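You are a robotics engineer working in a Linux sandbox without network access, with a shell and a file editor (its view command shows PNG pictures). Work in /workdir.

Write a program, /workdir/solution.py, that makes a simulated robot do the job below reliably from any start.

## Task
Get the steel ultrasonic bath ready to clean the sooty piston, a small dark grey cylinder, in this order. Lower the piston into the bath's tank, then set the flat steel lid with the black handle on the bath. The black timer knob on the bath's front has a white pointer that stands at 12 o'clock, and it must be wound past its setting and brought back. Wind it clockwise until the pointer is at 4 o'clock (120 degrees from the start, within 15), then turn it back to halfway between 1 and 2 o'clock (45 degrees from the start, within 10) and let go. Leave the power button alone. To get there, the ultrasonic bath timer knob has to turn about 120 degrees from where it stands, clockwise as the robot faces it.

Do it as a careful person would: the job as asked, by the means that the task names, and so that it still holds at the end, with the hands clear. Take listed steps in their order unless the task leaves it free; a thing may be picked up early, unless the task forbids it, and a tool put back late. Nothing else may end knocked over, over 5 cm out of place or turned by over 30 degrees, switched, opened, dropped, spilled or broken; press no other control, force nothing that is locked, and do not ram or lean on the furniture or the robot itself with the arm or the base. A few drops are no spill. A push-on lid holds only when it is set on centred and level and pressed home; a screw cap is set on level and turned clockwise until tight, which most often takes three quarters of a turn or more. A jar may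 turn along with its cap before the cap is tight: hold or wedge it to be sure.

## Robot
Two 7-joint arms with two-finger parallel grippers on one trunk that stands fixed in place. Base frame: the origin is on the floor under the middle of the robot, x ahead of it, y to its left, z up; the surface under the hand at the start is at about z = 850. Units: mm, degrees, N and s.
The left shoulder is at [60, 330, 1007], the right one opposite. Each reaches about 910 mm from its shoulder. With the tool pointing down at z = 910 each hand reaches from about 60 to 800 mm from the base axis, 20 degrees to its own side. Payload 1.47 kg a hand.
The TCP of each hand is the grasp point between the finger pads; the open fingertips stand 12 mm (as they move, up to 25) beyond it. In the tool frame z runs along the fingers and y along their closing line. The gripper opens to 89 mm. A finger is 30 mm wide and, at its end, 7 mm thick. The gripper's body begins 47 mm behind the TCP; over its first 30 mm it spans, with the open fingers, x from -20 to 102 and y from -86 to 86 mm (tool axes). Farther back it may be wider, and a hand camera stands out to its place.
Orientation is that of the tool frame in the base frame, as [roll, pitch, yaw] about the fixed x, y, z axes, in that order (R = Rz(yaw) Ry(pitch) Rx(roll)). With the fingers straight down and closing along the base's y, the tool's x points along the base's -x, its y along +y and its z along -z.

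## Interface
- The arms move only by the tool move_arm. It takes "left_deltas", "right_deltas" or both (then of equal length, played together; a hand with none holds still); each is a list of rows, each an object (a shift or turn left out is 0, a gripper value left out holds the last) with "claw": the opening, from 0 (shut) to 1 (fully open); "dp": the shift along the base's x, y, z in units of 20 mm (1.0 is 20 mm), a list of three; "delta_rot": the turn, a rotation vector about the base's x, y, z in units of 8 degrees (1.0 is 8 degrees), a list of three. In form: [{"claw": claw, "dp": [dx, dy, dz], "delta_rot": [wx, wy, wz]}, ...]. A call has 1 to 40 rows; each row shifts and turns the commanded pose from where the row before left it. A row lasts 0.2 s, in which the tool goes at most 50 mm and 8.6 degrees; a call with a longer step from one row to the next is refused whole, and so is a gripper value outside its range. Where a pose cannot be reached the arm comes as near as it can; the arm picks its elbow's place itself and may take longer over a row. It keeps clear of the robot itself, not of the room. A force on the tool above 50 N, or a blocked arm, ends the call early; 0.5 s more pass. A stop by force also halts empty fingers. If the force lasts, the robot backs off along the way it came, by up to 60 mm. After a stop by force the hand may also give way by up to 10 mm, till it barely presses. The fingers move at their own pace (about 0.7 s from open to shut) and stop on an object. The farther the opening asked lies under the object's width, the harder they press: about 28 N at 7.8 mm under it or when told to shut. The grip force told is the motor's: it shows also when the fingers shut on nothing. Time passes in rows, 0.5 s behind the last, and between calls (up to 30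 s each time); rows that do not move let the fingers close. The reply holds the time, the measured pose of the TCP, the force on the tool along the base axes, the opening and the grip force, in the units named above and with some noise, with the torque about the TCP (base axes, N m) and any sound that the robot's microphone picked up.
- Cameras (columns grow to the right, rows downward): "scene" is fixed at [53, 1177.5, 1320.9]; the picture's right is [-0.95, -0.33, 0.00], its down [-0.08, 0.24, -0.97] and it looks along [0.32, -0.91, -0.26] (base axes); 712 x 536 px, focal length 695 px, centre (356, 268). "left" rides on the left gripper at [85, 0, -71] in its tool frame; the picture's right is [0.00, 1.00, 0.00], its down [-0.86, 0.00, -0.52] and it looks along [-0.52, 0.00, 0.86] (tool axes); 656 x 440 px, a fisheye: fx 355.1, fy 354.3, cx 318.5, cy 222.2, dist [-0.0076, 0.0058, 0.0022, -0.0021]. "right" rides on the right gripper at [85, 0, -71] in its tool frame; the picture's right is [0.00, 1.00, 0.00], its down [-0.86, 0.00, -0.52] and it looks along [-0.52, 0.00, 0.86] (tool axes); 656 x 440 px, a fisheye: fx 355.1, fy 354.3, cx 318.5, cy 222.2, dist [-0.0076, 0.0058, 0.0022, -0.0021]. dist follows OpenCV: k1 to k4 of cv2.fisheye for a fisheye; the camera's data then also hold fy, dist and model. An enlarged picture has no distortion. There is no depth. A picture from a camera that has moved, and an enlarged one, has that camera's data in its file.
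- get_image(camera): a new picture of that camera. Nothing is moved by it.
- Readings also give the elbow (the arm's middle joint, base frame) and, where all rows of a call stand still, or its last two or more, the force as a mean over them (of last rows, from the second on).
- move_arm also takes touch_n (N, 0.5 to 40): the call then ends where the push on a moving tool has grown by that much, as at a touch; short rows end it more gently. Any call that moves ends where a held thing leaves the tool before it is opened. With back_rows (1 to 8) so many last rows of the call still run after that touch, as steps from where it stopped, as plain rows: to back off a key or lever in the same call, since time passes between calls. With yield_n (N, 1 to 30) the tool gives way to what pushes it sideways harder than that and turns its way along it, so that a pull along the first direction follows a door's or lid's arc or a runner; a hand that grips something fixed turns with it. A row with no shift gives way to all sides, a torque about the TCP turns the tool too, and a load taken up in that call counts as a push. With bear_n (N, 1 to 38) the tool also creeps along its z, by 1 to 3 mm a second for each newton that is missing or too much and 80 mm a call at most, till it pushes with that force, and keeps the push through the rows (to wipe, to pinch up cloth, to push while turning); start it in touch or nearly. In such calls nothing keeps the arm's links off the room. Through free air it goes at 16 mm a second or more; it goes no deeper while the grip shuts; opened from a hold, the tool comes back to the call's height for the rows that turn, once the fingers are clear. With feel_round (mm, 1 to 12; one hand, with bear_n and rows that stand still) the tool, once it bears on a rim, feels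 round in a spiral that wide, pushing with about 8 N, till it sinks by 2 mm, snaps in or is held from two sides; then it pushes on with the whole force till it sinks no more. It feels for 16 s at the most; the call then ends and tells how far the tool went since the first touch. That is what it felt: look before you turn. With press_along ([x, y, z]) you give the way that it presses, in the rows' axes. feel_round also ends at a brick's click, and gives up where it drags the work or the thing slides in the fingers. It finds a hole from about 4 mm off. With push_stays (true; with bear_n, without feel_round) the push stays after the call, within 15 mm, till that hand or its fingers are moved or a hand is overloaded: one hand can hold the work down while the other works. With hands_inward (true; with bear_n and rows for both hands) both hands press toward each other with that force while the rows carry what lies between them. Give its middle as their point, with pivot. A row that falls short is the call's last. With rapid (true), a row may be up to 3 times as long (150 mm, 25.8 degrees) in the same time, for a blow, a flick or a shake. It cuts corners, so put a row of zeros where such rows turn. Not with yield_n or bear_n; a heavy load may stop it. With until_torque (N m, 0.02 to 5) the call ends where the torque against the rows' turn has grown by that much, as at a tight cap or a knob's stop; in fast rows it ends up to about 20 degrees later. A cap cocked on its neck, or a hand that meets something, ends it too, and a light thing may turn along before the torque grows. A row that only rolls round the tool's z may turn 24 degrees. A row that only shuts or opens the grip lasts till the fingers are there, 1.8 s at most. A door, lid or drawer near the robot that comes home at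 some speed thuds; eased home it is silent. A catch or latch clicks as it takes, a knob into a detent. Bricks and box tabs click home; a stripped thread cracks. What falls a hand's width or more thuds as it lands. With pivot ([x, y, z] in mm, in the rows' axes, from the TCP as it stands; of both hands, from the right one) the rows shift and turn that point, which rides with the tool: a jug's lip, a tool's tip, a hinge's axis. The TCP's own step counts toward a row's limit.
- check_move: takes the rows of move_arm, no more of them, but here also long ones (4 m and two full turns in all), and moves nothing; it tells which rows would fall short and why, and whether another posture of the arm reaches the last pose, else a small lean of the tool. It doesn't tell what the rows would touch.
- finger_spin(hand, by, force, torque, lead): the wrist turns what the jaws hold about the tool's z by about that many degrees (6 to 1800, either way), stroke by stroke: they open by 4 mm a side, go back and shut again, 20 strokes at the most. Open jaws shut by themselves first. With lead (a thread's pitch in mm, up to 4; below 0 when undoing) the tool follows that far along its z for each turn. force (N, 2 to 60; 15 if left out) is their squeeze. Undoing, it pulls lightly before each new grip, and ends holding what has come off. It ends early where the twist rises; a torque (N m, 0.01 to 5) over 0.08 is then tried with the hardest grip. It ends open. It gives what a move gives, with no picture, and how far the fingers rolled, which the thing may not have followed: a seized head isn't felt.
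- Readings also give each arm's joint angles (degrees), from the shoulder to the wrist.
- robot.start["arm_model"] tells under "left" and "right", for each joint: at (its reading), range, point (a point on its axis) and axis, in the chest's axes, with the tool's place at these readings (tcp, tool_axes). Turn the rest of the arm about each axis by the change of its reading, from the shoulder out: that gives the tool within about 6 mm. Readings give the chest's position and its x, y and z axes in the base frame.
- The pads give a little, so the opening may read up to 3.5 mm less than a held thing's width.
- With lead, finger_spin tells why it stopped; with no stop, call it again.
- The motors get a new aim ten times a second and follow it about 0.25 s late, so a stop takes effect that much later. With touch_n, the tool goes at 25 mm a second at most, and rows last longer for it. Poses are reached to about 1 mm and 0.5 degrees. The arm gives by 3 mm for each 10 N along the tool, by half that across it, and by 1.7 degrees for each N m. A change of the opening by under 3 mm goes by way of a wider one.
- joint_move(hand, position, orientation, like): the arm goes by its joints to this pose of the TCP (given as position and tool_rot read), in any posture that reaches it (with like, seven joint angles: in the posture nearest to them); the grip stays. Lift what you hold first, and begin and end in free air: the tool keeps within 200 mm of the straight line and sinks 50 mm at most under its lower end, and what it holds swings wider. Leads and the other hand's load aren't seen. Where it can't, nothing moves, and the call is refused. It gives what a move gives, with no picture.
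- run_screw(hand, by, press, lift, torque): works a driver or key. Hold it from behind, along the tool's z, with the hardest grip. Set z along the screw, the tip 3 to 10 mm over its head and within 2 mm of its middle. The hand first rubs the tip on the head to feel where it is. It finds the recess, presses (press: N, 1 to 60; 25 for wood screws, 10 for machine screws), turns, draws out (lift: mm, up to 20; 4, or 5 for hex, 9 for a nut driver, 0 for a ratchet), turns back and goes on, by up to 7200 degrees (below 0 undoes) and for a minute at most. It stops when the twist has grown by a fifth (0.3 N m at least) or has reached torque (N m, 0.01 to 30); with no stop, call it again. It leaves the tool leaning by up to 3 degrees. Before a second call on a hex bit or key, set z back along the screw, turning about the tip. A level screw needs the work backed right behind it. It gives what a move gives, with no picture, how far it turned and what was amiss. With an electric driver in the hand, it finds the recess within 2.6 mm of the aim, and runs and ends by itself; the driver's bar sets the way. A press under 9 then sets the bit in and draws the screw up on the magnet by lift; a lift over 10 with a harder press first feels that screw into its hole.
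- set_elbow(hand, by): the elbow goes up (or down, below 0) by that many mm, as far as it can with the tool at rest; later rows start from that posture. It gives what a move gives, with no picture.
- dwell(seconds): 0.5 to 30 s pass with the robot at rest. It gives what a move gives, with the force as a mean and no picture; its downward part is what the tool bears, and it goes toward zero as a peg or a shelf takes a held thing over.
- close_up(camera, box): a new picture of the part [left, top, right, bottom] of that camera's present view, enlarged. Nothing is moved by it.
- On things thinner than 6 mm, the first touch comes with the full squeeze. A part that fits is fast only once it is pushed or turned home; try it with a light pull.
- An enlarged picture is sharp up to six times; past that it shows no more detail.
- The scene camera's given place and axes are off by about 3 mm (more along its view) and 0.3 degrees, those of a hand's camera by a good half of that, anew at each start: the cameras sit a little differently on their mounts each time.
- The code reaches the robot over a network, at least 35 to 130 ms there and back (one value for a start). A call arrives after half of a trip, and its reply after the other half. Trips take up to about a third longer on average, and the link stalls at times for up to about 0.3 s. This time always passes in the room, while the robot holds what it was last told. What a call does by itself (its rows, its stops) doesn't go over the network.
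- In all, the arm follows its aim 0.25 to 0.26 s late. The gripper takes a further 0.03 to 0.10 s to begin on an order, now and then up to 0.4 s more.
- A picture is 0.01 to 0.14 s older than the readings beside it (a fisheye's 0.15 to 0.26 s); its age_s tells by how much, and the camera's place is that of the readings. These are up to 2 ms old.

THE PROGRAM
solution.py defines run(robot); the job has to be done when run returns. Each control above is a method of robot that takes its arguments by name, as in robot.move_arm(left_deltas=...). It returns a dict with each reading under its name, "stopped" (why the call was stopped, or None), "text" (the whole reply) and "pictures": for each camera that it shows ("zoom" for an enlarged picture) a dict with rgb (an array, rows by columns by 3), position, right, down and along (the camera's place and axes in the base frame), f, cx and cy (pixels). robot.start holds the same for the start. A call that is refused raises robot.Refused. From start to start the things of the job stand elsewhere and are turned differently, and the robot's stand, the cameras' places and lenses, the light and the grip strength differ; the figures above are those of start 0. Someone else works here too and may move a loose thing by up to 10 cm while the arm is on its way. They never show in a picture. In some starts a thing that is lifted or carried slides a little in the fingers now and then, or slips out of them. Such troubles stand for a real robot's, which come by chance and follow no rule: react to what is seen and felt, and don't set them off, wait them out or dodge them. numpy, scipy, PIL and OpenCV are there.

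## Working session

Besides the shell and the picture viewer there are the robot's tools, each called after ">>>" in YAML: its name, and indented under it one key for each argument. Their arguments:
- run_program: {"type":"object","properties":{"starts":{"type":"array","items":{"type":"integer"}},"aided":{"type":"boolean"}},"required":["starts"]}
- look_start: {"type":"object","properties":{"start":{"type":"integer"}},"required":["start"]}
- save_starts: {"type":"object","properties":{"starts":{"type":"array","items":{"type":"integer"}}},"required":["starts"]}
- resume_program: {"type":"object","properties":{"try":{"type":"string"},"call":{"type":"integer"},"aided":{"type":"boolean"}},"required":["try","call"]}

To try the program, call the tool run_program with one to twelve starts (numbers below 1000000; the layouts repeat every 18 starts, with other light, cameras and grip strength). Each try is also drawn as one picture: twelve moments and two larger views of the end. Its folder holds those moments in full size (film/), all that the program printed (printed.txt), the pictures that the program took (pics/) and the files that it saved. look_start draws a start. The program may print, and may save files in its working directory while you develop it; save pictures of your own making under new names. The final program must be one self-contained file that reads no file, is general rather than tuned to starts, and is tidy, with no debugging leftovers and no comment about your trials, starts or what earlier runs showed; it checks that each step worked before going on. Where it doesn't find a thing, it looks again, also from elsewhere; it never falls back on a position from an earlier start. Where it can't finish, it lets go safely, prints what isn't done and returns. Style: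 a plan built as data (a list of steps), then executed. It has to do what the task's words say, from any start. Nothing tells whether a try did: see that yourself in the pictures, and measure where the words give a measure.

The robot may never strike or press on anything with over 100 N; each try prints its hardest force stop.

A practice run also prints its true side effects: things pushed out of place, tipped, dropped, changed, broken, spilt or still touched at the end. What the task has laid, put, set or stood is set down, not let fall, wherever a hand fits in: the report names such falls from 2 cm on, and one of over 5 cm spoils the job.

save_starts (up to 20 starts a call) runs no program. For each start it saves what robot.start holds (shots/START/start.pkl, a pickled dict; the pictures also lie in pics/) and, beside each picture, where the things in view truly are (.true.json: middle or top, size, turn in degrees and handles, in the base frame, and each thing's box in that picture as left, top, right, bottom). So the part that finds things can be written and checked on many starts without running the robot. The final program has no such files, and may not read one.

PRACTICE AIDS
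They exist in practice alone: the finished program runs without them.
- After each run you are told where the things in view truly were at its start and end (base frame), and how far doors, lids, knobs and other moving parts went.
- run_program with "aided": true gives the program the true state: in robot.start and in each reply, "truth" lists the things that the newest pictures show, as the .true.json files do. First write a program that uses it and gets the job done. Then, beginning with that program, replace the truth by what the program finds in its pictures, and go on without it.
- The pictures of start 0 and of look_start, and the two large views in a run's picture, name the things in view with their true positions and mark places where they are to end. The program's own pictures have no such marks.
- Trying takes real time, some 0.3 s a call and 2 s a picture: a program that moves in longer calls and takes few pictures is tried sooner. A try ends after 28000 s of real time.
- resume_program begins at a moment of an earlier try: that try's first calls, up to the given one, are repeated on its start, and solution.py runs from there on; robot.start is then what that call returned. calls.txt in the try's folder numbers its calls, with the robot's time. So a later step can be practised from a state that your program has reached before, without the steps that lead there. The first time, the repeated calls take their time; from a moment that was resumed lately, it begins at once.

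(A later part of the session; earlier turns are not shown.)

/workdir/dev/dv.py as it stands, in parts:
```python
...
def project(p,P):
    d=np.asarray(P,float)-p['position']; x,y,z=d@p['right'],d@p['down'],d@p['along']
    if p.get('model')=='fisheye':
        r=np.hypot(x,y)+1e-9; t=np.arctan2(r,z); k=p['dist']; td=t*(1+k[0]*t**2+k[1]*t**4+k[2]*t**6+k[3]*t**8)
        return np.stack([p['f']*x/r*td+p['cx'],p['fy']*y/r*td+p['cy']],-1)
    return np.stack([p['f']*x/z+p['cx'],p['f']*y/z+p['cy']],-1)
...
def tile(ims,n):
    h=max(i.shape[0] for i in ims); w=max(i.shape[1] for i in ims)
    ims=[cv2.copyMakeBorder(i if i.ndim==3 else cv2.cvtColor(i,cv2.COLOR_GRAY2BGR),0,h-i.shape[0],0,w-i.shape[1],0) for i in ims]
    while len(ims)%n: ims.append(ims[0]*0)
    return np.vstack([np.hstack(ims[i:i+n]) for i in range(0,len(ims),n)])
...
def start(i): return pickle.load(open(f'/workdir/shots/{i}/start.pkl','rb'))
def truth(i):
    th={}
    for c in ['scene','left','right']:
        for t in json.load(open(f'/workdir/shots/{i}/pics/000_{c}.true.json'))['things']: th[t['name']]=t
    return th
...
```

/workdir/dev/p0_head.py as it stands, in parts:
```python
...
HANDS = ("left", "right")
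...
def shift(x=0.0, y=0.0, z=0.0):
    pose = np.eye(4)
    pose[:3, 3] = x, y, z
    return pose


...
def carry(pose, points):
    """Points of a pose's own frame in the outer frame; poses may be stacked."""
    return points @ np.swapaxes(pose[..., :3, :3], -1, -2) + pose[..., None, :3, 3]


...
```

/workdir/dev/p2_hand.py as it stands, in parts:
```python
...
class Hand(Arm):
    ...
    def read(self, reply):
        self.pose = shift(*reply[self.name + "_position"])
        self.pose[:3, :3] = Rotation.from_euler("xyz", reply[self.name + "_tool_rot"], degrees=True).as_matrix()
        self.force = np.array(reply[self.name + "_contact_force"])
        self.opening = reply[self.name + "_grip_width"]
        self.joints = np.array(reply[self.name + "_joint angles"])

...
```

View /workdir/pics/m1.png

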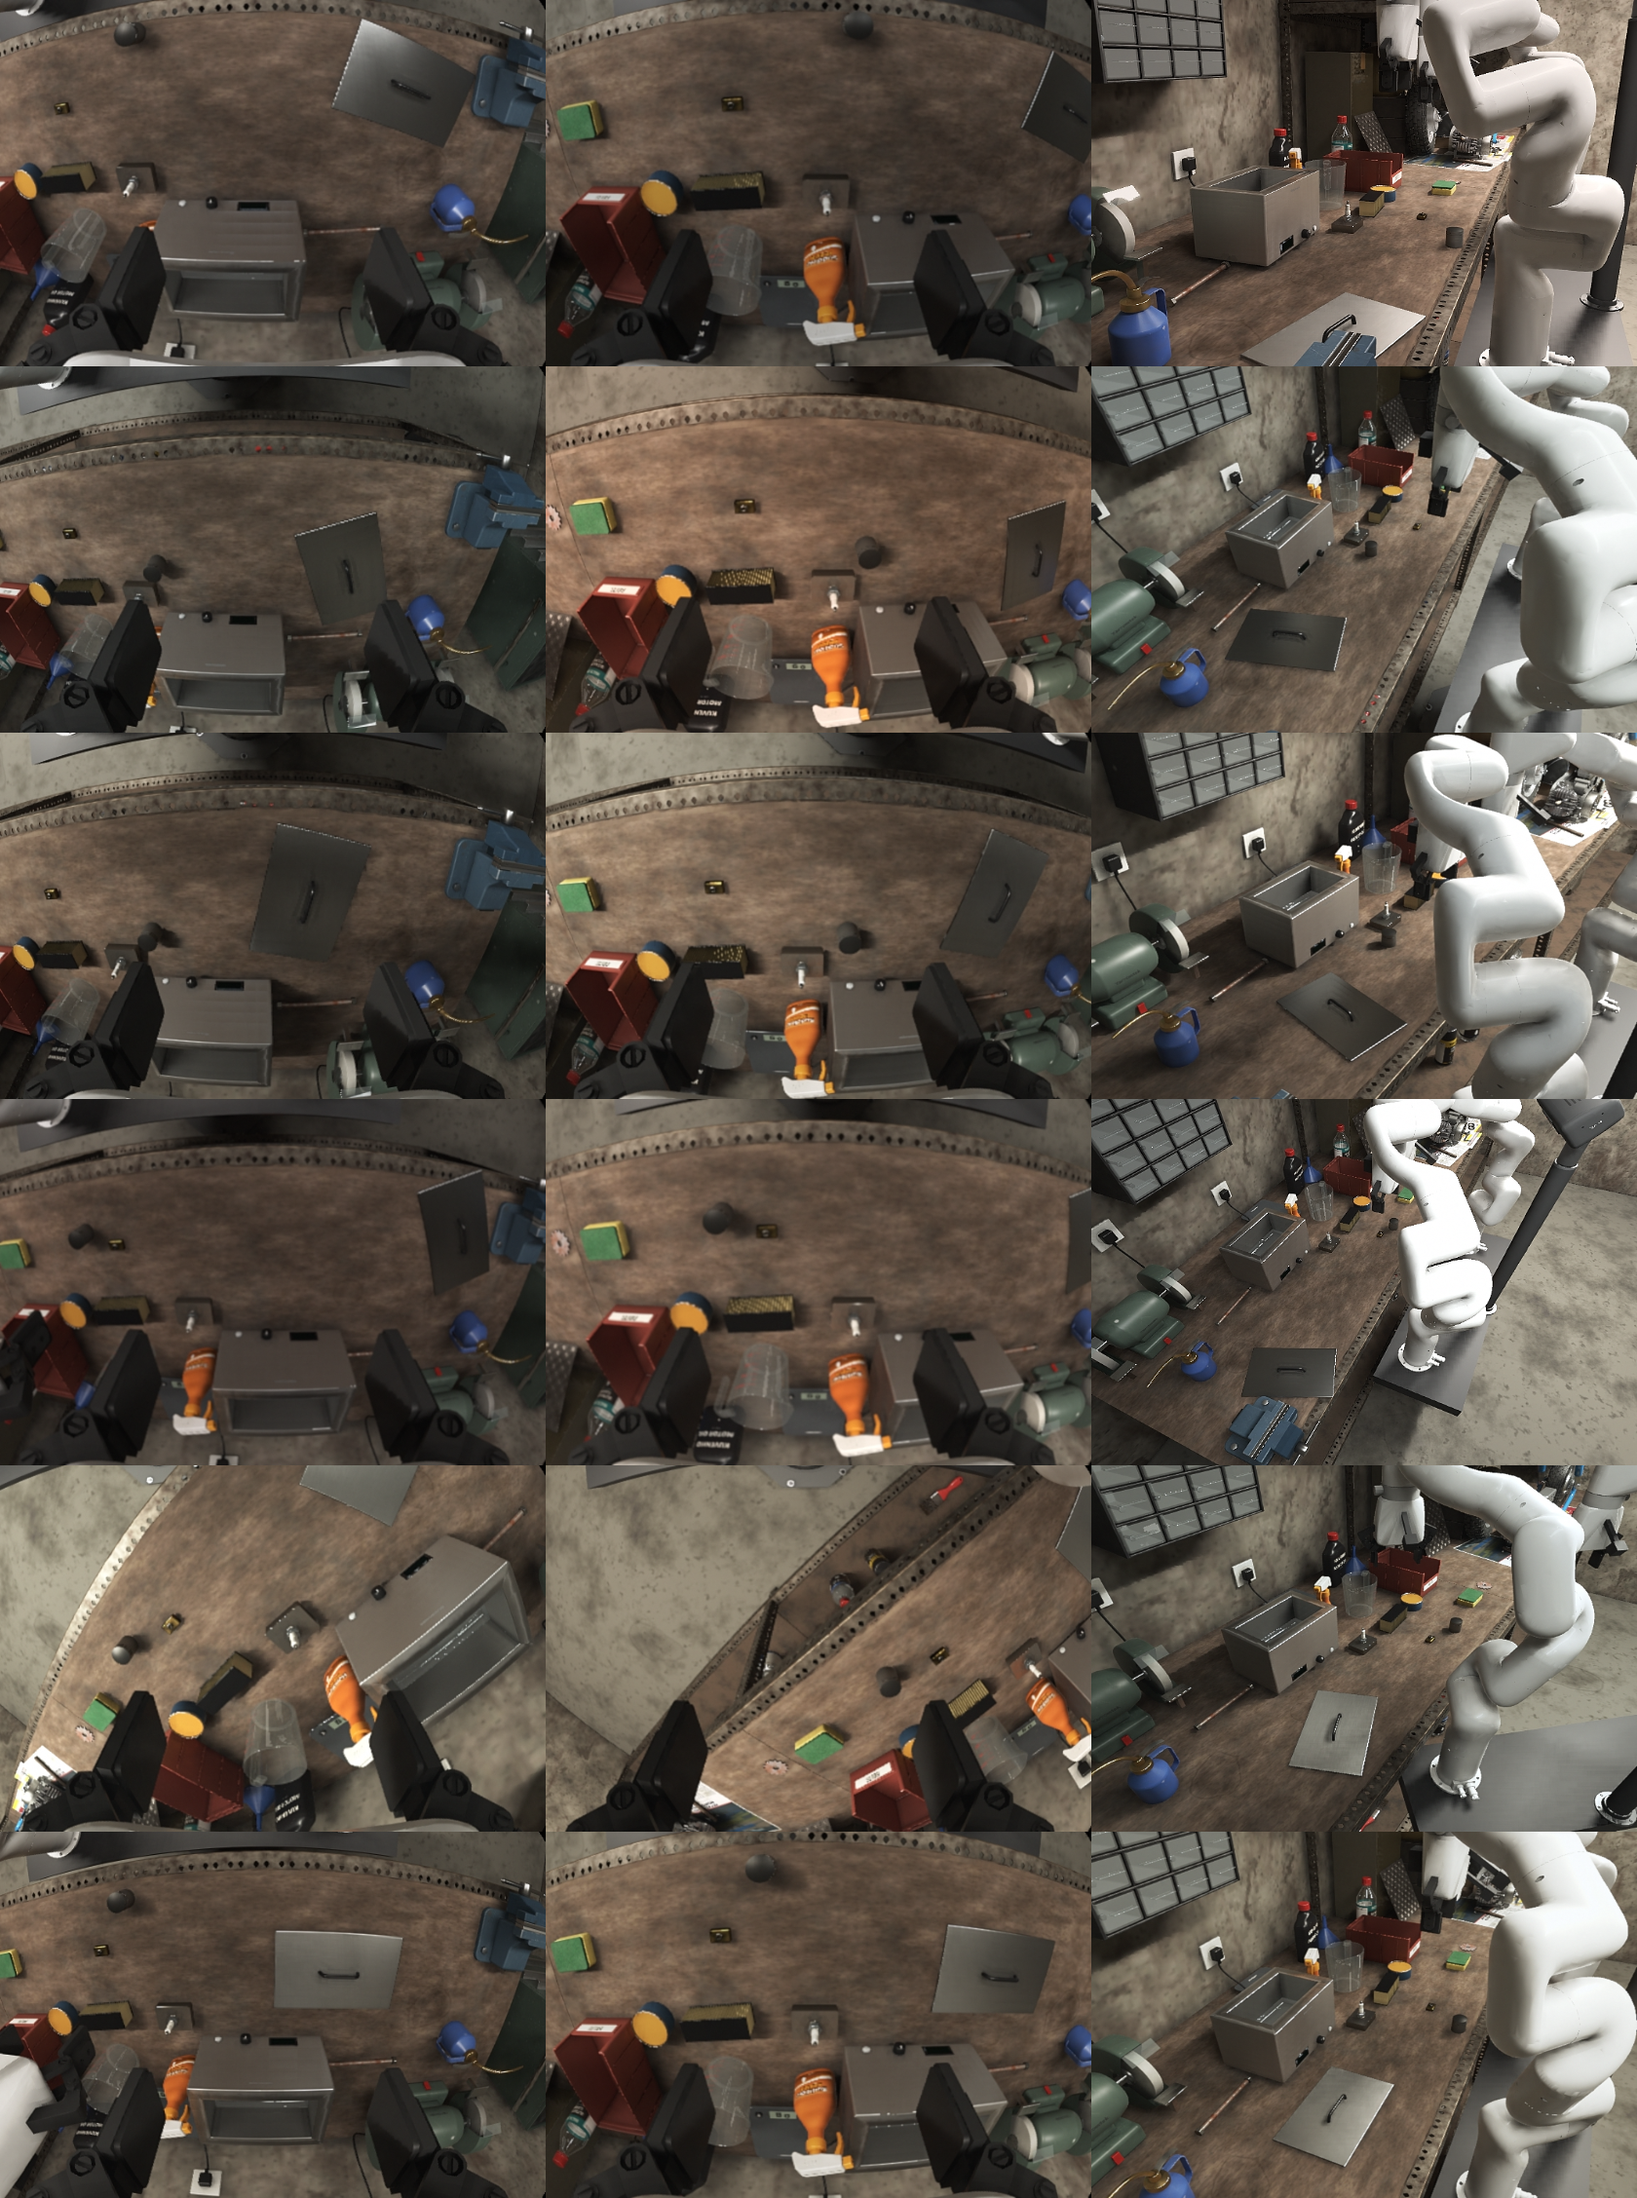

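>>> save_starts:
  starts: [18,19,20,21,22,23,24,25,26,27,28,29,30,31,32,33,34,35,46,64]

```text
shots/18: start.pkl, pics/000_scene.true.json, pics/000_right.true.json, pics/000_left.true.json
shots/19: start.pkl, pics/000_scene.true.json, pics/000_right.true.json, pics/000_left.true.json
shots/20: start.pkl, pics/000_scene.true.json, pics/000_right.true.json, pics/000_left.true.json
shots/21: start.pkl, pics/000_scene.true.json, pics/000_right.true.json, pics/000_left.true.json
shots/22: start.pkl, pics/000_scene.true.json, pics/000_right.true.json, pics/000_left.true.json
shots/23: start.pkl, pics/000_scene.true.json, pics/000_right.true.json, pics/000_left.true.json
shots/24: start.pkl, pics/000_scene.true.json, pics/000_right.true.json, pics/000_left.true.json
shots/25: start.pkl, pics/000_scene.true.json, pics/000_right.true.json, pics/000_left.true.json
shots/26: start.pkl, pics/000_scene.true.json, pics/000_right.true.json, pics/000_left.true.json
shots/27: start.pkl, pics/000_scene.true.json, pics/000_right.true.json, pics/000_left.true.json
shots/28: start.pkl, pics/000_scene.true.json, pics/000_right.true.json, pics/000_left.true.json
shots/29: start.pkl, pics/000_scene.true.json, pics/000_right.true.json, pics/000_left.true.json
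shots/30: start.pkl, pics/000_scene.true.json, pics/000_right.true.json, pics/000_left.true.json
shots/31: start.pkl, pics/000_scene.true.json, pics/000_right.true.json, pics/000_left.true.json
shots/32: start.pkl, pics/000_scene.true.json, pics/000_right.true.json, pics/000_left.true.json
shots/33: start.pkl, pics/000_scene.true.json, pics/000_right.true.json, pics/000_left.true.json
shots/34: start.pkl, pics/000_scene.true.json, pics/000_right.true.json, pics/000_left.true.json
shots/35: start.pkl, pics/000_scene.true.json, pics/000_right.true.json, pics/000_left.true.json
shots/46: start.pkl, pics/000_scene.true.json, pics/000_right.true.json, pics/000_left.true.json
shots/64: start.pkl, pics/000_scene.true.json, pics/000_right.true.json, pics/000_left.true.json
```

```bash
cd /workdir/dev; cat > m2.py <<'E'
from dv import *
ims=[]
for i in [0,3,10,13]:
    s=start(i)
    for c in ['left','right']:
        p=s['pictures'][c]
        R=Rot.from_euler('xyz',s[c+'_tool_rot'],degrees=True).as_matrix(); t=np.array(s[c+'_position'])
        print(i,c,((p['position']-t)@R).round(1),(p['along']@R).round(3),(p['right']@R).round(3),p['f'],p['cx'],p['cy'],s[c+'_grip_width'])
        im=(255*(p['rgb'][...,::-1]/255.)**.5).astype(np.uint8)
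        S=3
        im=cv2.resize(im,None,fx=S,fy=S,interpolation=cv2.INTER_CUBIC)
        for sg in (1,-1):
            for x,y,z in [(15.5,44.5,12),(-15.5,44.5,12),(15.5,51.5,12),(15.5,44.5,-20),(-15.5,44.5,-20)]:
                uv=(project(p,t+R@np.array([x,y*sg,z]))+.5)*S
                cv2.circle(im,tuple(uv.round().astype(int).tolist()),2,(0,0,255),-1)
        if c=='left': ims.append(im[230*S:,60*S:600*S])
cv2.imwrite('/workdir/pics/m2.png',tile(ims[:3],1))
E
python m2.py
```

```text
0 left [ 84.8   0.2 -70. ] [-0.518 -0.002  0.855] [-0.004  1.     0.   ] 355.1 318.5 222.2 88.6
0 right [ 84.8   1.3 -69.6] [-0.518 -0.001  0.856] [-0.003  1.    -0.001] 355.1 318.5 222.2 89.0
3 left [ 85.4  -0.3 -69.9] [-0.516 -0.     0.856] [0.001 1.    0.001] 355.1 318.5 222.2 88.8
3 right [ 85.3  -1.  -69.9] [-0.516 -0.     0.857] [0.001 1.    0.001] 355.1 318.5 222.2 88.9
10 left [ 85.8   0.6 -69.5] [-0.518 -0.     0.855] [-0.001  1.    -0.   ] 355.1 318.5 222.2 89.0
10 right [ 86.7   0.5 -69.3] [-0.518 -0.     0.856] [-0.001  1.    -0.001] 355.1 318.5 222.2 88.6
13 left [ 85.5   0.5 -70. ] [-0.518 -0.001  0.855] [-0.002  1.    -0.   ] 355.1 318.5 222.2 88.7
13 right [ 86.7   0.1 -69.6] [-0.518 -0.     0.856] [-0.002  1.    -0.001] 355.1 318.5 222.2 88.9
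```

View /workdir/pics/m2.png

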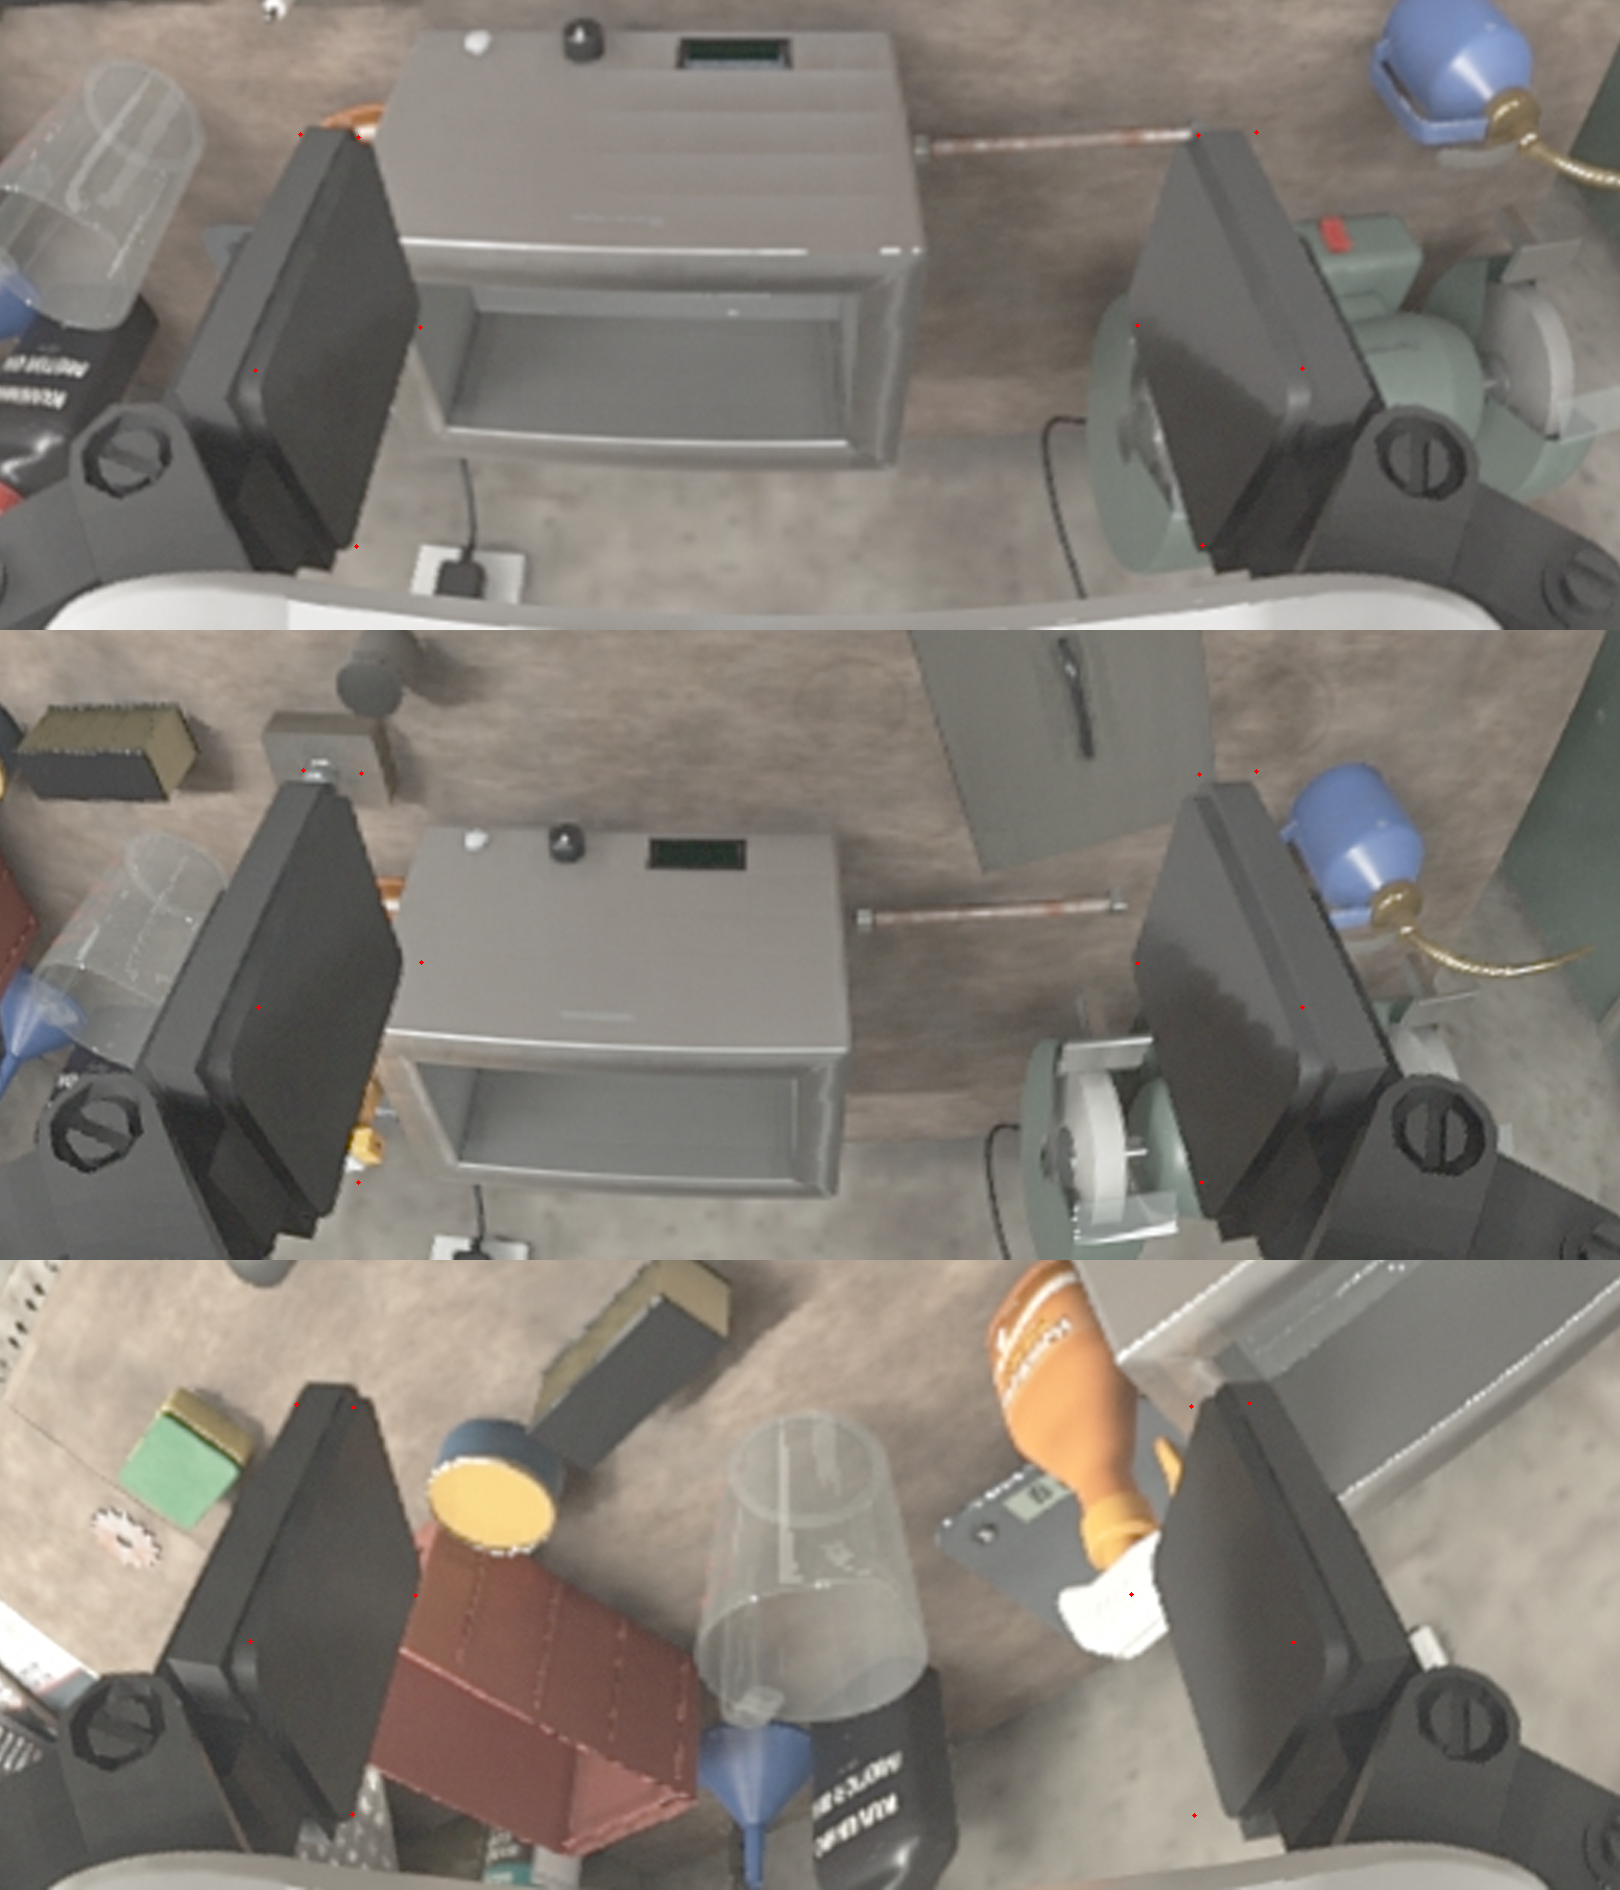

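```bash
cd /workdir/dev; cat > m3.py <<'E'
from dv import *
import os
for i in sorted(map(int,os.listdir('/workdir/shots'))):
    s=start(i); T=truth(i)
    print(i,[(s['pictures'][c]['rgb'].shape[:2],s['pictures'][c]['f'],s['pictures'][c].get('model','')[:4],int(np.median(s['pictures'][c]['rgb']))) for c in ['scene','left','right']],[ (T[n]['centre'][:2],T[n]['yaw']) if n in T else None for n in ['ultrasonic bath','bath lid','sooty piston']], s['left_position'],s['right_position'])
E
python m3.py | sed 's/\.0//g' | cut -c1-260; nproc; free -g | head -2
```

```text
0 [((536, 712), 694.7, '', 88), ((440, 656), 355.1, 'fish', 67), ((440, 656), 355.1, 'fish', 57)] [([650, 160], -90), ([325, 492], -105), ([229, 7], 47)] [318.6, 228.1, 1272.6] [315.7, -55.4, 1229.1]
1 [((536, 712), 736.3, '', 93), ((440, 656), 355.1, 'fish', 62), ((440, 656), 355.1, 'fish', 65)] [([650, 160], -90), ([330, 341], -171), ([279, -201], 35)] [329.9, 210.4, 1270.6] [387, -60.2, 1229]
2 [((536, 712), 460.5, '', 72), ((440, 656), 355.1, 'fish', 62), ((440, 656), 355.1, 'fish', 46)] [([650, 160], -90), ([315, 439], 51), ([260, -27], 154)] [323.8, 220.6, 1228.9] [309.6, -83.1, 1259.1]
3 [((536, 712), 478.7, '', 90), ((440, 656), 355.1, 'fish', 60), ((440, 656), 355.1, 'fish', 78)] [([750, 60], -90), ([560, 333], 19), ([529, -73], 54)] [280.4, 154.7, 1284.2] [352.6, -170.4, 1229]
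4 [((536, 712), 713.4, '', 91), ((440, 656), 355.1, 'fish', 54), ((440, 656), 355.1, 'fish', 69)] [([749, -40], -90), ([476, 157], -12), ([544, -146], 86)] [310.3, 78.9, 1254.8] [328.4, -213.6, 1228.8]
5 [((536, 712), 480.9, '', 99), ((440, 656), 355.1, 'fish', 58), ((440, 656), 355.1, 'fish', 58)] [([700, 310], -90), ([429, 639], -94), ([463, -141], -74)] [306.6, 243.7, 1229.1] [319.8, -17.3, 1229]
6 [((536, 712), 584.8, '', 67), ((440, 656), 355.1, 'fish', 54), ((440, 656), 355.1, 'fish', 68)] [([650, -140], -90), ([389, 208], 98), ([315, -278], 21)] [459.4, 55.7, 1228.9] [281.4, -272.4, 1276.9]
7 [((536, 712), 438.9, '', 89), ((440, 656), 355.1, 'fish', 53), ((440, 656), 355.1, 'fish', 74)] [([700, 210], -90), ([375, 594], -155), ([369, -203], 88)] [271.4, 170.5, 1295.7] [315, -59.1, 1229.1]
8 [((536, 712), 549.4, '', 83), ((440, 656), 355.1, 'fish', 76), ((440, 656), 355.1, 'fish', 84)] [([650, -140], -90), ([308, 113], 98), ([248, -206], -92)] [461.5, 30.5, 1228.9] [304, -246.9, 1229.5]
9 [((536, 712), 736.3, '', 98), ((440, 656), 355.1, 'fish', 65), ((440, 656), 355.1, 'fish', 62)] [([700, 210], -90), ([437, 308], 138), ([296, -49], -128)] [282.5, 271.5, 1269.7] [314.6, -61.1, 1268.1]
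10 [((536, 712), 508.9, '', 88), ((440, 656), 355.1, 'fish', 97), ((440, 656), 355.1, 'fish', 94)] [([488, 714], -45), ([183, 607], -20), ([561, 161], -23)] [371.3, 433.1, 1253.9] [320.1, 16.5, 1229]
11 [((536, 712), 515.4, '', 88), ((440, 656), 355.1, 'fish', 57), ((440, 656), 355.1, 'fish', 57)] [([650, 160], -90), ([375, 405], 108), ([260, -69], -81)] [251.8, 198.1, 1323.4] [459.2, -55.7, 1229]
12 [((536, 712), 607.4, '', 74), ((440, 656), 355.1, 'fish', 72), ((440, 656), 355.1, 'fish', 68)] [([699, -90], -90), ([436, 71], -57), ([445, -272], 136)] [316.1, 51.5, 1229.1] [331.5, -208.5, 1228.9]
13 [((536, 712), 573.8, '', 90), ((440, 656), 355.1, 'fish', 66), ((440, 656), 355.1, 'fish', 72)] [([650, 160], -90), ([410, 317], -90), ([247, -105], -79)] [272.6, 168.4, 1328.3] [318.6, -34.4, 1229]
14 [((536, 712), 736.3, '', 76), ((440, 656), 355.1, 'fish', 73), ((440, 656), 355.1, 'fish', 92)] [([649, -90], -90), ([473, 191], 174), ([474, -181], -155)] [389.9, 36.8, 1283.6] [341.2, -193.1, 1271.2]
15 [((536, 712), 508.9, '', 101), ((440, 656), 355.1, 'fish', 83), ((440, 656), 355.1, 'fish', 72)] [([650, 60], -90), ([288, 234], 79), ([420, -231], -21)] [348, 179.5, 1228.9] [370.1, -127.6, 1229.1]
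16 [((536, 712), 557, '', 77), ((440, 656), 355.1, 'fish', 63), ((440, 656), 355.1, 'fish', 69)] [([700, 210], -90), ([433, 278], -88), ([416, -58], -92)] [295.7, 256.5, 1299.1] [315.3, -58.1, 1229.1]
17 [((536, 712), 571.4, '', 76), ((440, 656), 355.1, 'fish', 63), ((440, 656), 355.1, 'fish', 65)] [([749, -40], -90), ([479, 204], -121), ([417, -189], -8)] [307.2, 91.2, 1254] [275.5, -163.7, 1309.7]
18 [((536, 712), 486.5, '', 100), ((440, 656), 355.1, 'fish', 56), ((440, 656), 355.1, 'fish', 65)] [([650, 160], -90), ([325, 492], -105), ([229, 7], 47)] [258.8, 188.8, 1332.9] [318, -38.3, 1251.8]
19 [((536, 712), 511.5, '', 76), ((440, 656), 355.1, 'fish', 61), ((440, 656), 355.1, 'fish', 61)] [([650, 160], -90), ([330, 341], -171), ([279, -201], 35)] [275.8, 163.1, 1267.9] [380.3, -93, 1229.1]
20 [((536, 712), 479.1, '', 83), ((440, 656), 355.1, 'fish', 63), ((440, 656), 355.1, 'fish', 65)] [([650, 160], -90), ([315, 439], 51), ([260, -27], 154)] [270.4, 171.9, 1290.8] [389.5, -42.4, 1279.4]
21 [((536, 712), 707.1, '', 83), ((440, 656), 355.1, 'fish', 75), ((440, 656), 355.1, 'fish', 78)] [([750, 60], -90), ([560, 333], 19), ([529, -73], 54)] [344.7, 185.7, 1229.1] [373.4, -117.9, 1228.8]
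22 [((536, 712), 484.7, '', 102), ((440, 656), 355.1, 'fish', 84), ((440, 656), 355.1, 'fish', 61)] [([749, -40], -90), ([476, 157], -12), ([544, -146], 86)] [371, 125.4, 1229] [292, -132.1, 1277]
23 [((536, 712), 484.8, '', 80), ((440, 656), 355.1, 'fish', 58), ((440, 656), 355.1, 'fish', 67)] [([700, 310], -90), ([429, 639], -94), ([463, -141], -74)] [252.3, 197.5, 1253.1] [320.1, 7.9, 1228.8]
24 [((536, 712), 736.3, '', 74), ((440, 656), 355.1, 'fish', 76), ((440, 656), 355.1, 'fish', 88)] [([650, -140], -90), ([389, 208], 98), ([315, -278], 21)] [459.3, 55.6, 1228.8] [302, -249.4, 1228.9]
25 [((536, 712), 448.1, '', 106), ((440, 656), 355.1, 'fish', 57), ((440, 656), 355.1, 'fish', 76)] [([700, 210], -90), ([375, 594], -155), ([369, -203], 88)] [313.1, 235.5, 1253.1] [311.7, -74.1, 1278.6]
26 [((536, 712), 487.9, '', 74), ((440, 656), 355.1, 'fish', 80), ((440, 656), 355.1, 'fish', 71)] [([649, -140], -90), ([308, 113], 98), ([248, -206], -92)] [461.9, 27, 1229] [319, -227.1, 1229.1]
27 [((536, 712), 736.3, '', 85), ((440, 656), 355.1, 'fish', 63), ((440, 656), 355.1, 'fish', 75)] [([700, 210], -90), ([437, 308], 138), ([296, -49], -128)] [326.7, 215.7, 1229.1] [319.5, -25.5, 1253.8]
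28 [((536, 712), 661, '', 76), ((440, 656), 355.1, 'fish', 69), ((440, 656), 355.1, 'fish', 90)] [([488, 714], -45), ([183, 607], -20), ([561, 161], -23)] [233.7, 314.1, 1288.3] [319.8, 17.7, 1228.6]
29 [((536, 712), 523.2, '', 84), ((440, 656), 355.1, 'fish', 64), ((440, 656), 355.1, 'fish', 69)] [([650, 160], -90), ([375, 405], 108), ([260, -69], -81)] [329.5, 211.9, 1229.1] [380.4, -92.8, 1229]
30 [((536, 712), 587.9, '', 78), ((440, 656), 355.1, 'fish', 79), ((440, 656), 355.1, 'fish', 69)] [([699, -90], -90), ([436, 71], -57), ([445, -272], 136)] [314, 63.8, 1261.5] [263.4, -182.2, 1318.4]
31 [((536, 712), 736.3, '', 101), ((440, 656), 355.1, 'fish', 65), ((440, 656), 355.1, 'fish', 72)] [([650, 160], -90), ([410, 317], -90), ([247, -105], -79)] [253.8, 195.6, 1320.3] [376.3, -107.6, 1228.6]
32 [((536, 712), 507.8, '', 96), ((440, 656), 355.1, 'fish', 83), ((440, 656), 355.1, 'fish', 72)] [([649, -90], -90), ([473, 191], 174), ([474, -181], -155)] [375.7, 110, 1229.2] [246.6, -204.4, 1329.2]
33 [((536, 712), 584.8, '', 64), ((440, 656), 355.1, 'fish', 63), ((440, 656), 355.1, 'fish', 63)] [([650, 60], -90), ([288, 234], 79), ([420, -231], -21)] [297.5, 119.1, 1302.6] [302.5, -105.4, 1275.5]
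34 [((536, 712), 736.3, '', 79), ((440, 656), 355.1, 'fish', 88), ((440, 656), 355.1, 'fish', 74)] [([700, 210], -90), ([433, 278], -88), ([416, -58], -92)] [330.7, 209.6, 1229] [313.2, -67, 1252.5]
35 [((536, 712), 502.4, '', 67), ((440, 656), 355.1, 'fish', 59), ((440, 656), 355.1, 'fish', 62)] [([749, -40], -90), ([479, 204], -121), ([417, -189], -8)] [314, 64.1, 1228.8] [262.5, -183.7, 1332.9]
46 [((536, 712), 736.3, '', 97), ((440, 656), 355.1, 'fish', 82), ((440, 656), 355.1, 'fish', 80)] [([488, 714], -45), ([183, 607], -20), ([561, 161], -23)] [265.6, 287.6, 1289.7] [314.6, 59.4, 1228.8]
64 [((536, 712), 468, '', 65), ((440, 656), 355.1, 'fish', 86), ((440, 656), 355.1, 'fish', 121)] [([488, 714], -45), ([183, 607], -20), ([561, 161], -23)] [214.9, 237.7, 1328.3] [320.4, 8.5, 1229]
2
               total        used        free      shared  buff/cache   available
Mem:               3           0           3           0           0           3
```

```bash
cd /workdir/dev; cat > p1_core.py <<'E'


# ---------------------------------------------------------------- measuring edges in pictures

TONES = np.array([[1 / 3, 1 / 3, 1 / 3], [1.6, 0, -1.6], [-0.8, 1.6, -0.8]], np.float32)
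LIGHT, WARMTH = 0, 1
TRIALS = np.random.default_rng(0).uniform(-1, 1, (2500, 6)) * (np.arange(2500) > 0)[:, None]

Fit = namedtuple("Fit", "pose match seen")


class View:
    """A picture as log brightness and two log colour ratios, with its camera. Hidden parts read NaN."""

    def __init__(self, picture, offset=0.0, hidden=()):
        self.position = picture["position"] + offset
        self.axes = np.array([picture[key] for key in ("right", "down", "along")])
        self.focal = np.array([picture["f"], picture.get("fy", picture["f"])])
        self.centre = np.array([picture["cx"], picture["cy"]])
        self.fisheye = picture["dist"] if picture.get("model") == "fisheye" else None
        self.tones = np.log(cv2.GaussianBlur(picture["rgb"].astype(np.float32), (0, 0), 0.7) + 12) @ TONES.T
        mask = np.zeros(self.tones.shape[:2], np.uint8)
        for points in hidden:
            pixels = np.clip(self.pixels(points), -5000, 5000).astype(np.int32)
            cv2.fillConvexPoly(mask, cv2.convexHull(pixels), 1)
        self.tones[cv2.dilate(mask, np.ones((5, 5))) > 0] = np.nan

    def pixels(self, points):
        local = (points - self.position) @ self.axes.T
        if self.fisheye is None:
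            return self.centre + self.focal * local[..., :2] / np.maximum(local[..., 2:], 1e-3)
        aside = np.linalg.norm(local[..., :2], axis=-1, keepdims=True) + 1e-9
        angle = np.minimum(np.arctan2(aside, local[..., 2:]), 1.4)
        bent = angle * np.polyval([*self.fisheye[::-1], 1], angle ** 2)
        return self.centre + self.focal * local[..., :2] / aside * bent

    def at(self, pixels):
        grid = pixels.astype(np.float32).reshape(-1, pixels.shape[-2], 2)
        tones = cv2.remap(self.tones, grid, None, cv2.INTER_LINEAR, borderValue=(np.nan,) * 3)
        return tones.reshape(*pixels.shape[:-1], 3)

    def sample(self, points):
        return self.at(self.pixels(points))

    def eye(self, pose):
        """The camera's place in a thing's own frame."""
        return (self.position - pose[:3, 3]) @ pose[:3, :3]


def pieces(curve, count):
    """A curve, given as a function on 0..1, as short pieces of five points each."""
    return curve(((np.arange(count)[:, None] + np.linspace(0.1, 0.9, 5)) / count)[..., None])


def line(start, end, count):
    return pieces(lambda part: (1 - part) * np.array(start) + part * np.array(end), count)


def arc(radius, height, count, first=0.0, last=360.0):
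    def curve(part):
        angle = np.radians(first + part * (last - first))
        return np.concatenate([radius * np.cos(angle), radius * np.sin(angle), np.full_like(angle, height)], -1)
    return pieces(curve, count)


def rectangle(half, height, length, corner=4.0):
    x, y = half
    sides = [line((x, corner - y, 0), (x, y - corner, 0), max(round(2 * y / length), 1)),
             line((corner - x, y, 0), (x - corner, y, 0), max(round(2 * x / length), 1))]
    return np.vstack(sides + [side * (-1, -1, 1) for side in sides]) + (0, 0, height)


def nudged(pose, change):
    """A pose shifted along and turned about its own axes."""
    step = shift(*change[:3])
    step[:3, :3] = Rotation.from_rotvec(change[3:], degrees=True).as_matrix()
    return pose @ step


def edge_normals(view, edges):
    pixels = view.pixels(edges)
    along = np.gradient(pixels, axis=1)
    return pixels, along[..., ::-1] * (1, -1) / (np.linalg.norm(along, axis=-1, keepdims=True) + 1e-9)


def edge_strength(view, edges, reach):
    """For each piece, how clear an edge (0 to 1) lies at each whole pixel within reach beside it."""
    pixels, normals = edge_normals(view, edges)
    offsets = np.arange(-reach - 1, reach + 2)[:, None]
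    profile = view.at(pixels[:, :, None] + normals[:, :, None] * offsets).mean(1)
    contrast = np.linalg.norm(profile[:, 2:] - profile[:, :-2], axis=-1)
    return contrast / (contrast + 0.2)


def fit(outline, pose, views, spread, rounds=6):
    """Shift and turn a pose, within about the spread, till its outline lies on the pictures' edges."""
    spread = np.array(spread, float)
    for _ in range(rounds):
        trials, total = TRIALS * spread, np.zeros(len(TRIALS))
        for view in views:
            edges = outline(view.eye(pose))
            pixels, normals = edge_normals(view, carry(pose, edges))
            moved = view.pixels(carry(np.array([nudged(pose, unit) for unit in np.eye(6)]), edges[:, 2]))
            slope = ((moved - pixels[:, 2]) * normals[:, 2]).sum(-1)
            inside = np.isfinite(view.at(pixels)).all((1, 2))
            if not inside.any():
                continue
            offsets = (trials @ slope[:, inside]).T
            reach = min(int(np.abs(offsets).max()) + 3, 150)
            strength = np.nan_to_num(edge_strength(view, carry(pose, edges[inside]), reach), nan=0.15)
            strength = ndimage.gaussian_filter1d(strength, max(offsets.std() / 5, 0.5), axis=1)
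            rows = np.broadcast_to(np.arange(len(offsets))[:, None], offsets.shape)
            grid = np.stack([offsets + reach, rows], -1).astype(np.float32)
            total += cv2.remap(strength, grid, None, cv2.INTER_LINEAR).sum(0)
        total -= 0.1 * (TRIALS ** 2).sum(1)
        pose = nudged(pose, trials[np.argsort(-total)[:5]].mean(0))
        spread *= 0.55
    return judge(outline, pose, views)


def judge(outline, pose, views):
    """How far edges on the outline stand out from their surroundings, and how much of it is in sight."""
    gains, shares = [np.zeros(0)], []
    for view in views:
        strength = edge_strength(view, carry(pose, outline(view.eye(pose))), 7)
        on = strength[:, 6:9].max(1)
        beside = np.nan_to_num(np.median(strength[:, [0, 1, 2, -3, -2, -1]], axis=1), nan=0.2)
        gains.append((on - beside)[np.isfinite(on)])
        shares.append(np.isfinite(on).mean())
    gains = np.concatenate(gains)
    return Fit(pose, np.minimum(gains, 0.35).sum() / 0.35 / max(len(gains), 1), max(shares))
E
cat > lib.py <<'E'
import os
from dv import *
for f in os.environ.get('PARTS','p0_head p1_core p1_things').split():
    if os.path.exists(f'/workdir/dev/{f}.py'): exec(compile(open(f'/workdir/dev/{f}.py').read(),f,'exec'))
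np.set_printoptions(precision=2,suppress=True,linewidth=200)
IDS=sorted(map(int,os.listdir('/workdir/shots')))
def toolpose(s,c):
    P=shift(*s[c+'_position']); P[:3,:3]=Rotation.from_euler('xyz',s[c+'_tool_rot'],degrees=True).as_matrix(); return P
def draw(pic,view,items,S=2,gamma=.6):
    im=(255*(pic['rgb'][...,::-1]/255.)**gamma).astype(np.uint8)
    im=cv2.resize(im,None,fx=S,fy=S,interpolation=cv2.INTER_CUBIC)
    m=cv2.resize(np.isnan(view.tones[...,0]).astype(np.uint8),None,fx=S,fy=S)>0
    im[m]=im[m]*.7+np.array([60,0,0])
    for outline,pose,col in items:
        for uv in view.pixels(carry(pose,outline(view.eye(pose))))[:,::2].reshape(-1,2):
            if np.abs(uv).max()<3000: cv2.circle(im,tuple(((uv+.5)*S-.5).round().astype(int).tolist()),1,col,-1)
    return im
E
cat > t1.py <<'E'
from lib import *
import time
def pads(eye,yo=50.0,zt=12,x1=15.5,x0=-15.5,zb=12.5):
    one=np.vstack([line((x0+3,44.5,zt),(x1-3,44.5,zt),5), line((x0,44.5,9),(x0,44.5,-18),4), line((x1,yo,9),(x1,yo+1,-18),5), line((x1,46,zb),(x1,49,zb),1)])
    return np.vstack([one,one*(1,-1,1)])
out=[];ims=[]
for i in IDS:
    s=start(i)
    for c in HANDS:
        v=View(s['pictures'][c]); P=toolpose(s,c)
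        t=time.time(); f=fit(pads,P,[v],(6,6,6,0,0,0),7)
        d=(np.linalg.inv(P)@f.pose)[:3,3]; out.append([*d,f.match,*v.eye(P)])
        if i in(0,3,10) and c=='left': ims.append(draw(s['pictures'][c],v,[(pads,f.pose,(0,0,255))],4)[250*4:,90*4:550*4])
out=np.array(out); print(time.time()-t); print(out[:24]); print(out.mean(0),out.std(0)); print((out[:,4:]-out[:,:3]).mean(0),(out[:,4:]-out[:,:3]).std(0))
cv2.imwrite('/workdir/pics/m2.png',tile(ims[:3],1))
E
python t1.py
```

```text
0.03937864303588867
[[  0.12  -0.65   3.69   0.92  84.8    0.2  -70.  ]
 [  1.27   2.02   1.39   0.95  84.8    1.3  -69.6 ]
 [  0.85  -2.26   0.25   0.92  85.4   -0.4  -69.7 ]
 [  0.86  -0.97   2.28   0.89  85.    -1.1  -69.4 ]
 [  2.5   -1.51  -1.76   0.89  85.3   -0.7  -69.8 ]
 [ -2.05  -2.45   2.62   0.89  83.6   -0.5  -69.6 ]
 [  1.84  -1.55  -1.14   0.89  85.4   -0.3  -69.9 ]
 [  2.36   0.05   0.13   0.9   85.28  -1.   -69.95]
 [  0.24  -1.31   1.67   0.88  84.4   -0.3  -70.1 ]
 [ -0.44   1.2    2.2    0.83  84.1    0.4  -69.7 ]
 [  1.73  -2.3    0.4    0.92  85.6   -0.1  -69.8 ]
 [  0.6   -3.49   1.09   0.88  85.2   -1.   -69.8 ]
 [  3.89  -0.47  -2.38   0.88  85.4    0.4  -70.3 ]
 [  0.98  -1.09   2.4    0.89  86.     0.2  -70.1 ]
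 [  2.15  -1.66  -0.96   0.95  84.9   -0.4  -70.  ]
 [  0.9    0.54   0.61   0.85  83.9    0.2  -69.6 ]
 [  1.19  -0.08  -0.64   0.78  85.2    0.5  -69.5 ]
 [  3.07   0.02  -2.32   0.93  86.4    0.7  -69.6 ]
 [  2.21  -1.45  -2.42   0.92  85.5    0.1  -70.1 ]
 [  1.49  -0.72   2.06   0.9   86.2    0.2  -70.1 ]
 [  4.26   1.76   1.15   0.84  85.8    0.6  -69.5 ]
 [  3.17  -0.15  -1.83   0.87  86.7    0.5  -69.3 ]
 [  0.87  -1.48   2.16   0.92  84.9   -0.7  -70.  ]
 [  0.22  -1.57  -0.06   0.84  83.7   -0.9  -70.  ]]
[  1.87  -0.16  -0.14   0.89  85.2    0.2  -69.79] [1.45 1.24 1.74 0.03 0.71 0.73 0.23]
[ 83.33   0.35 -69.66] [1.3  1.01 1.72]
```

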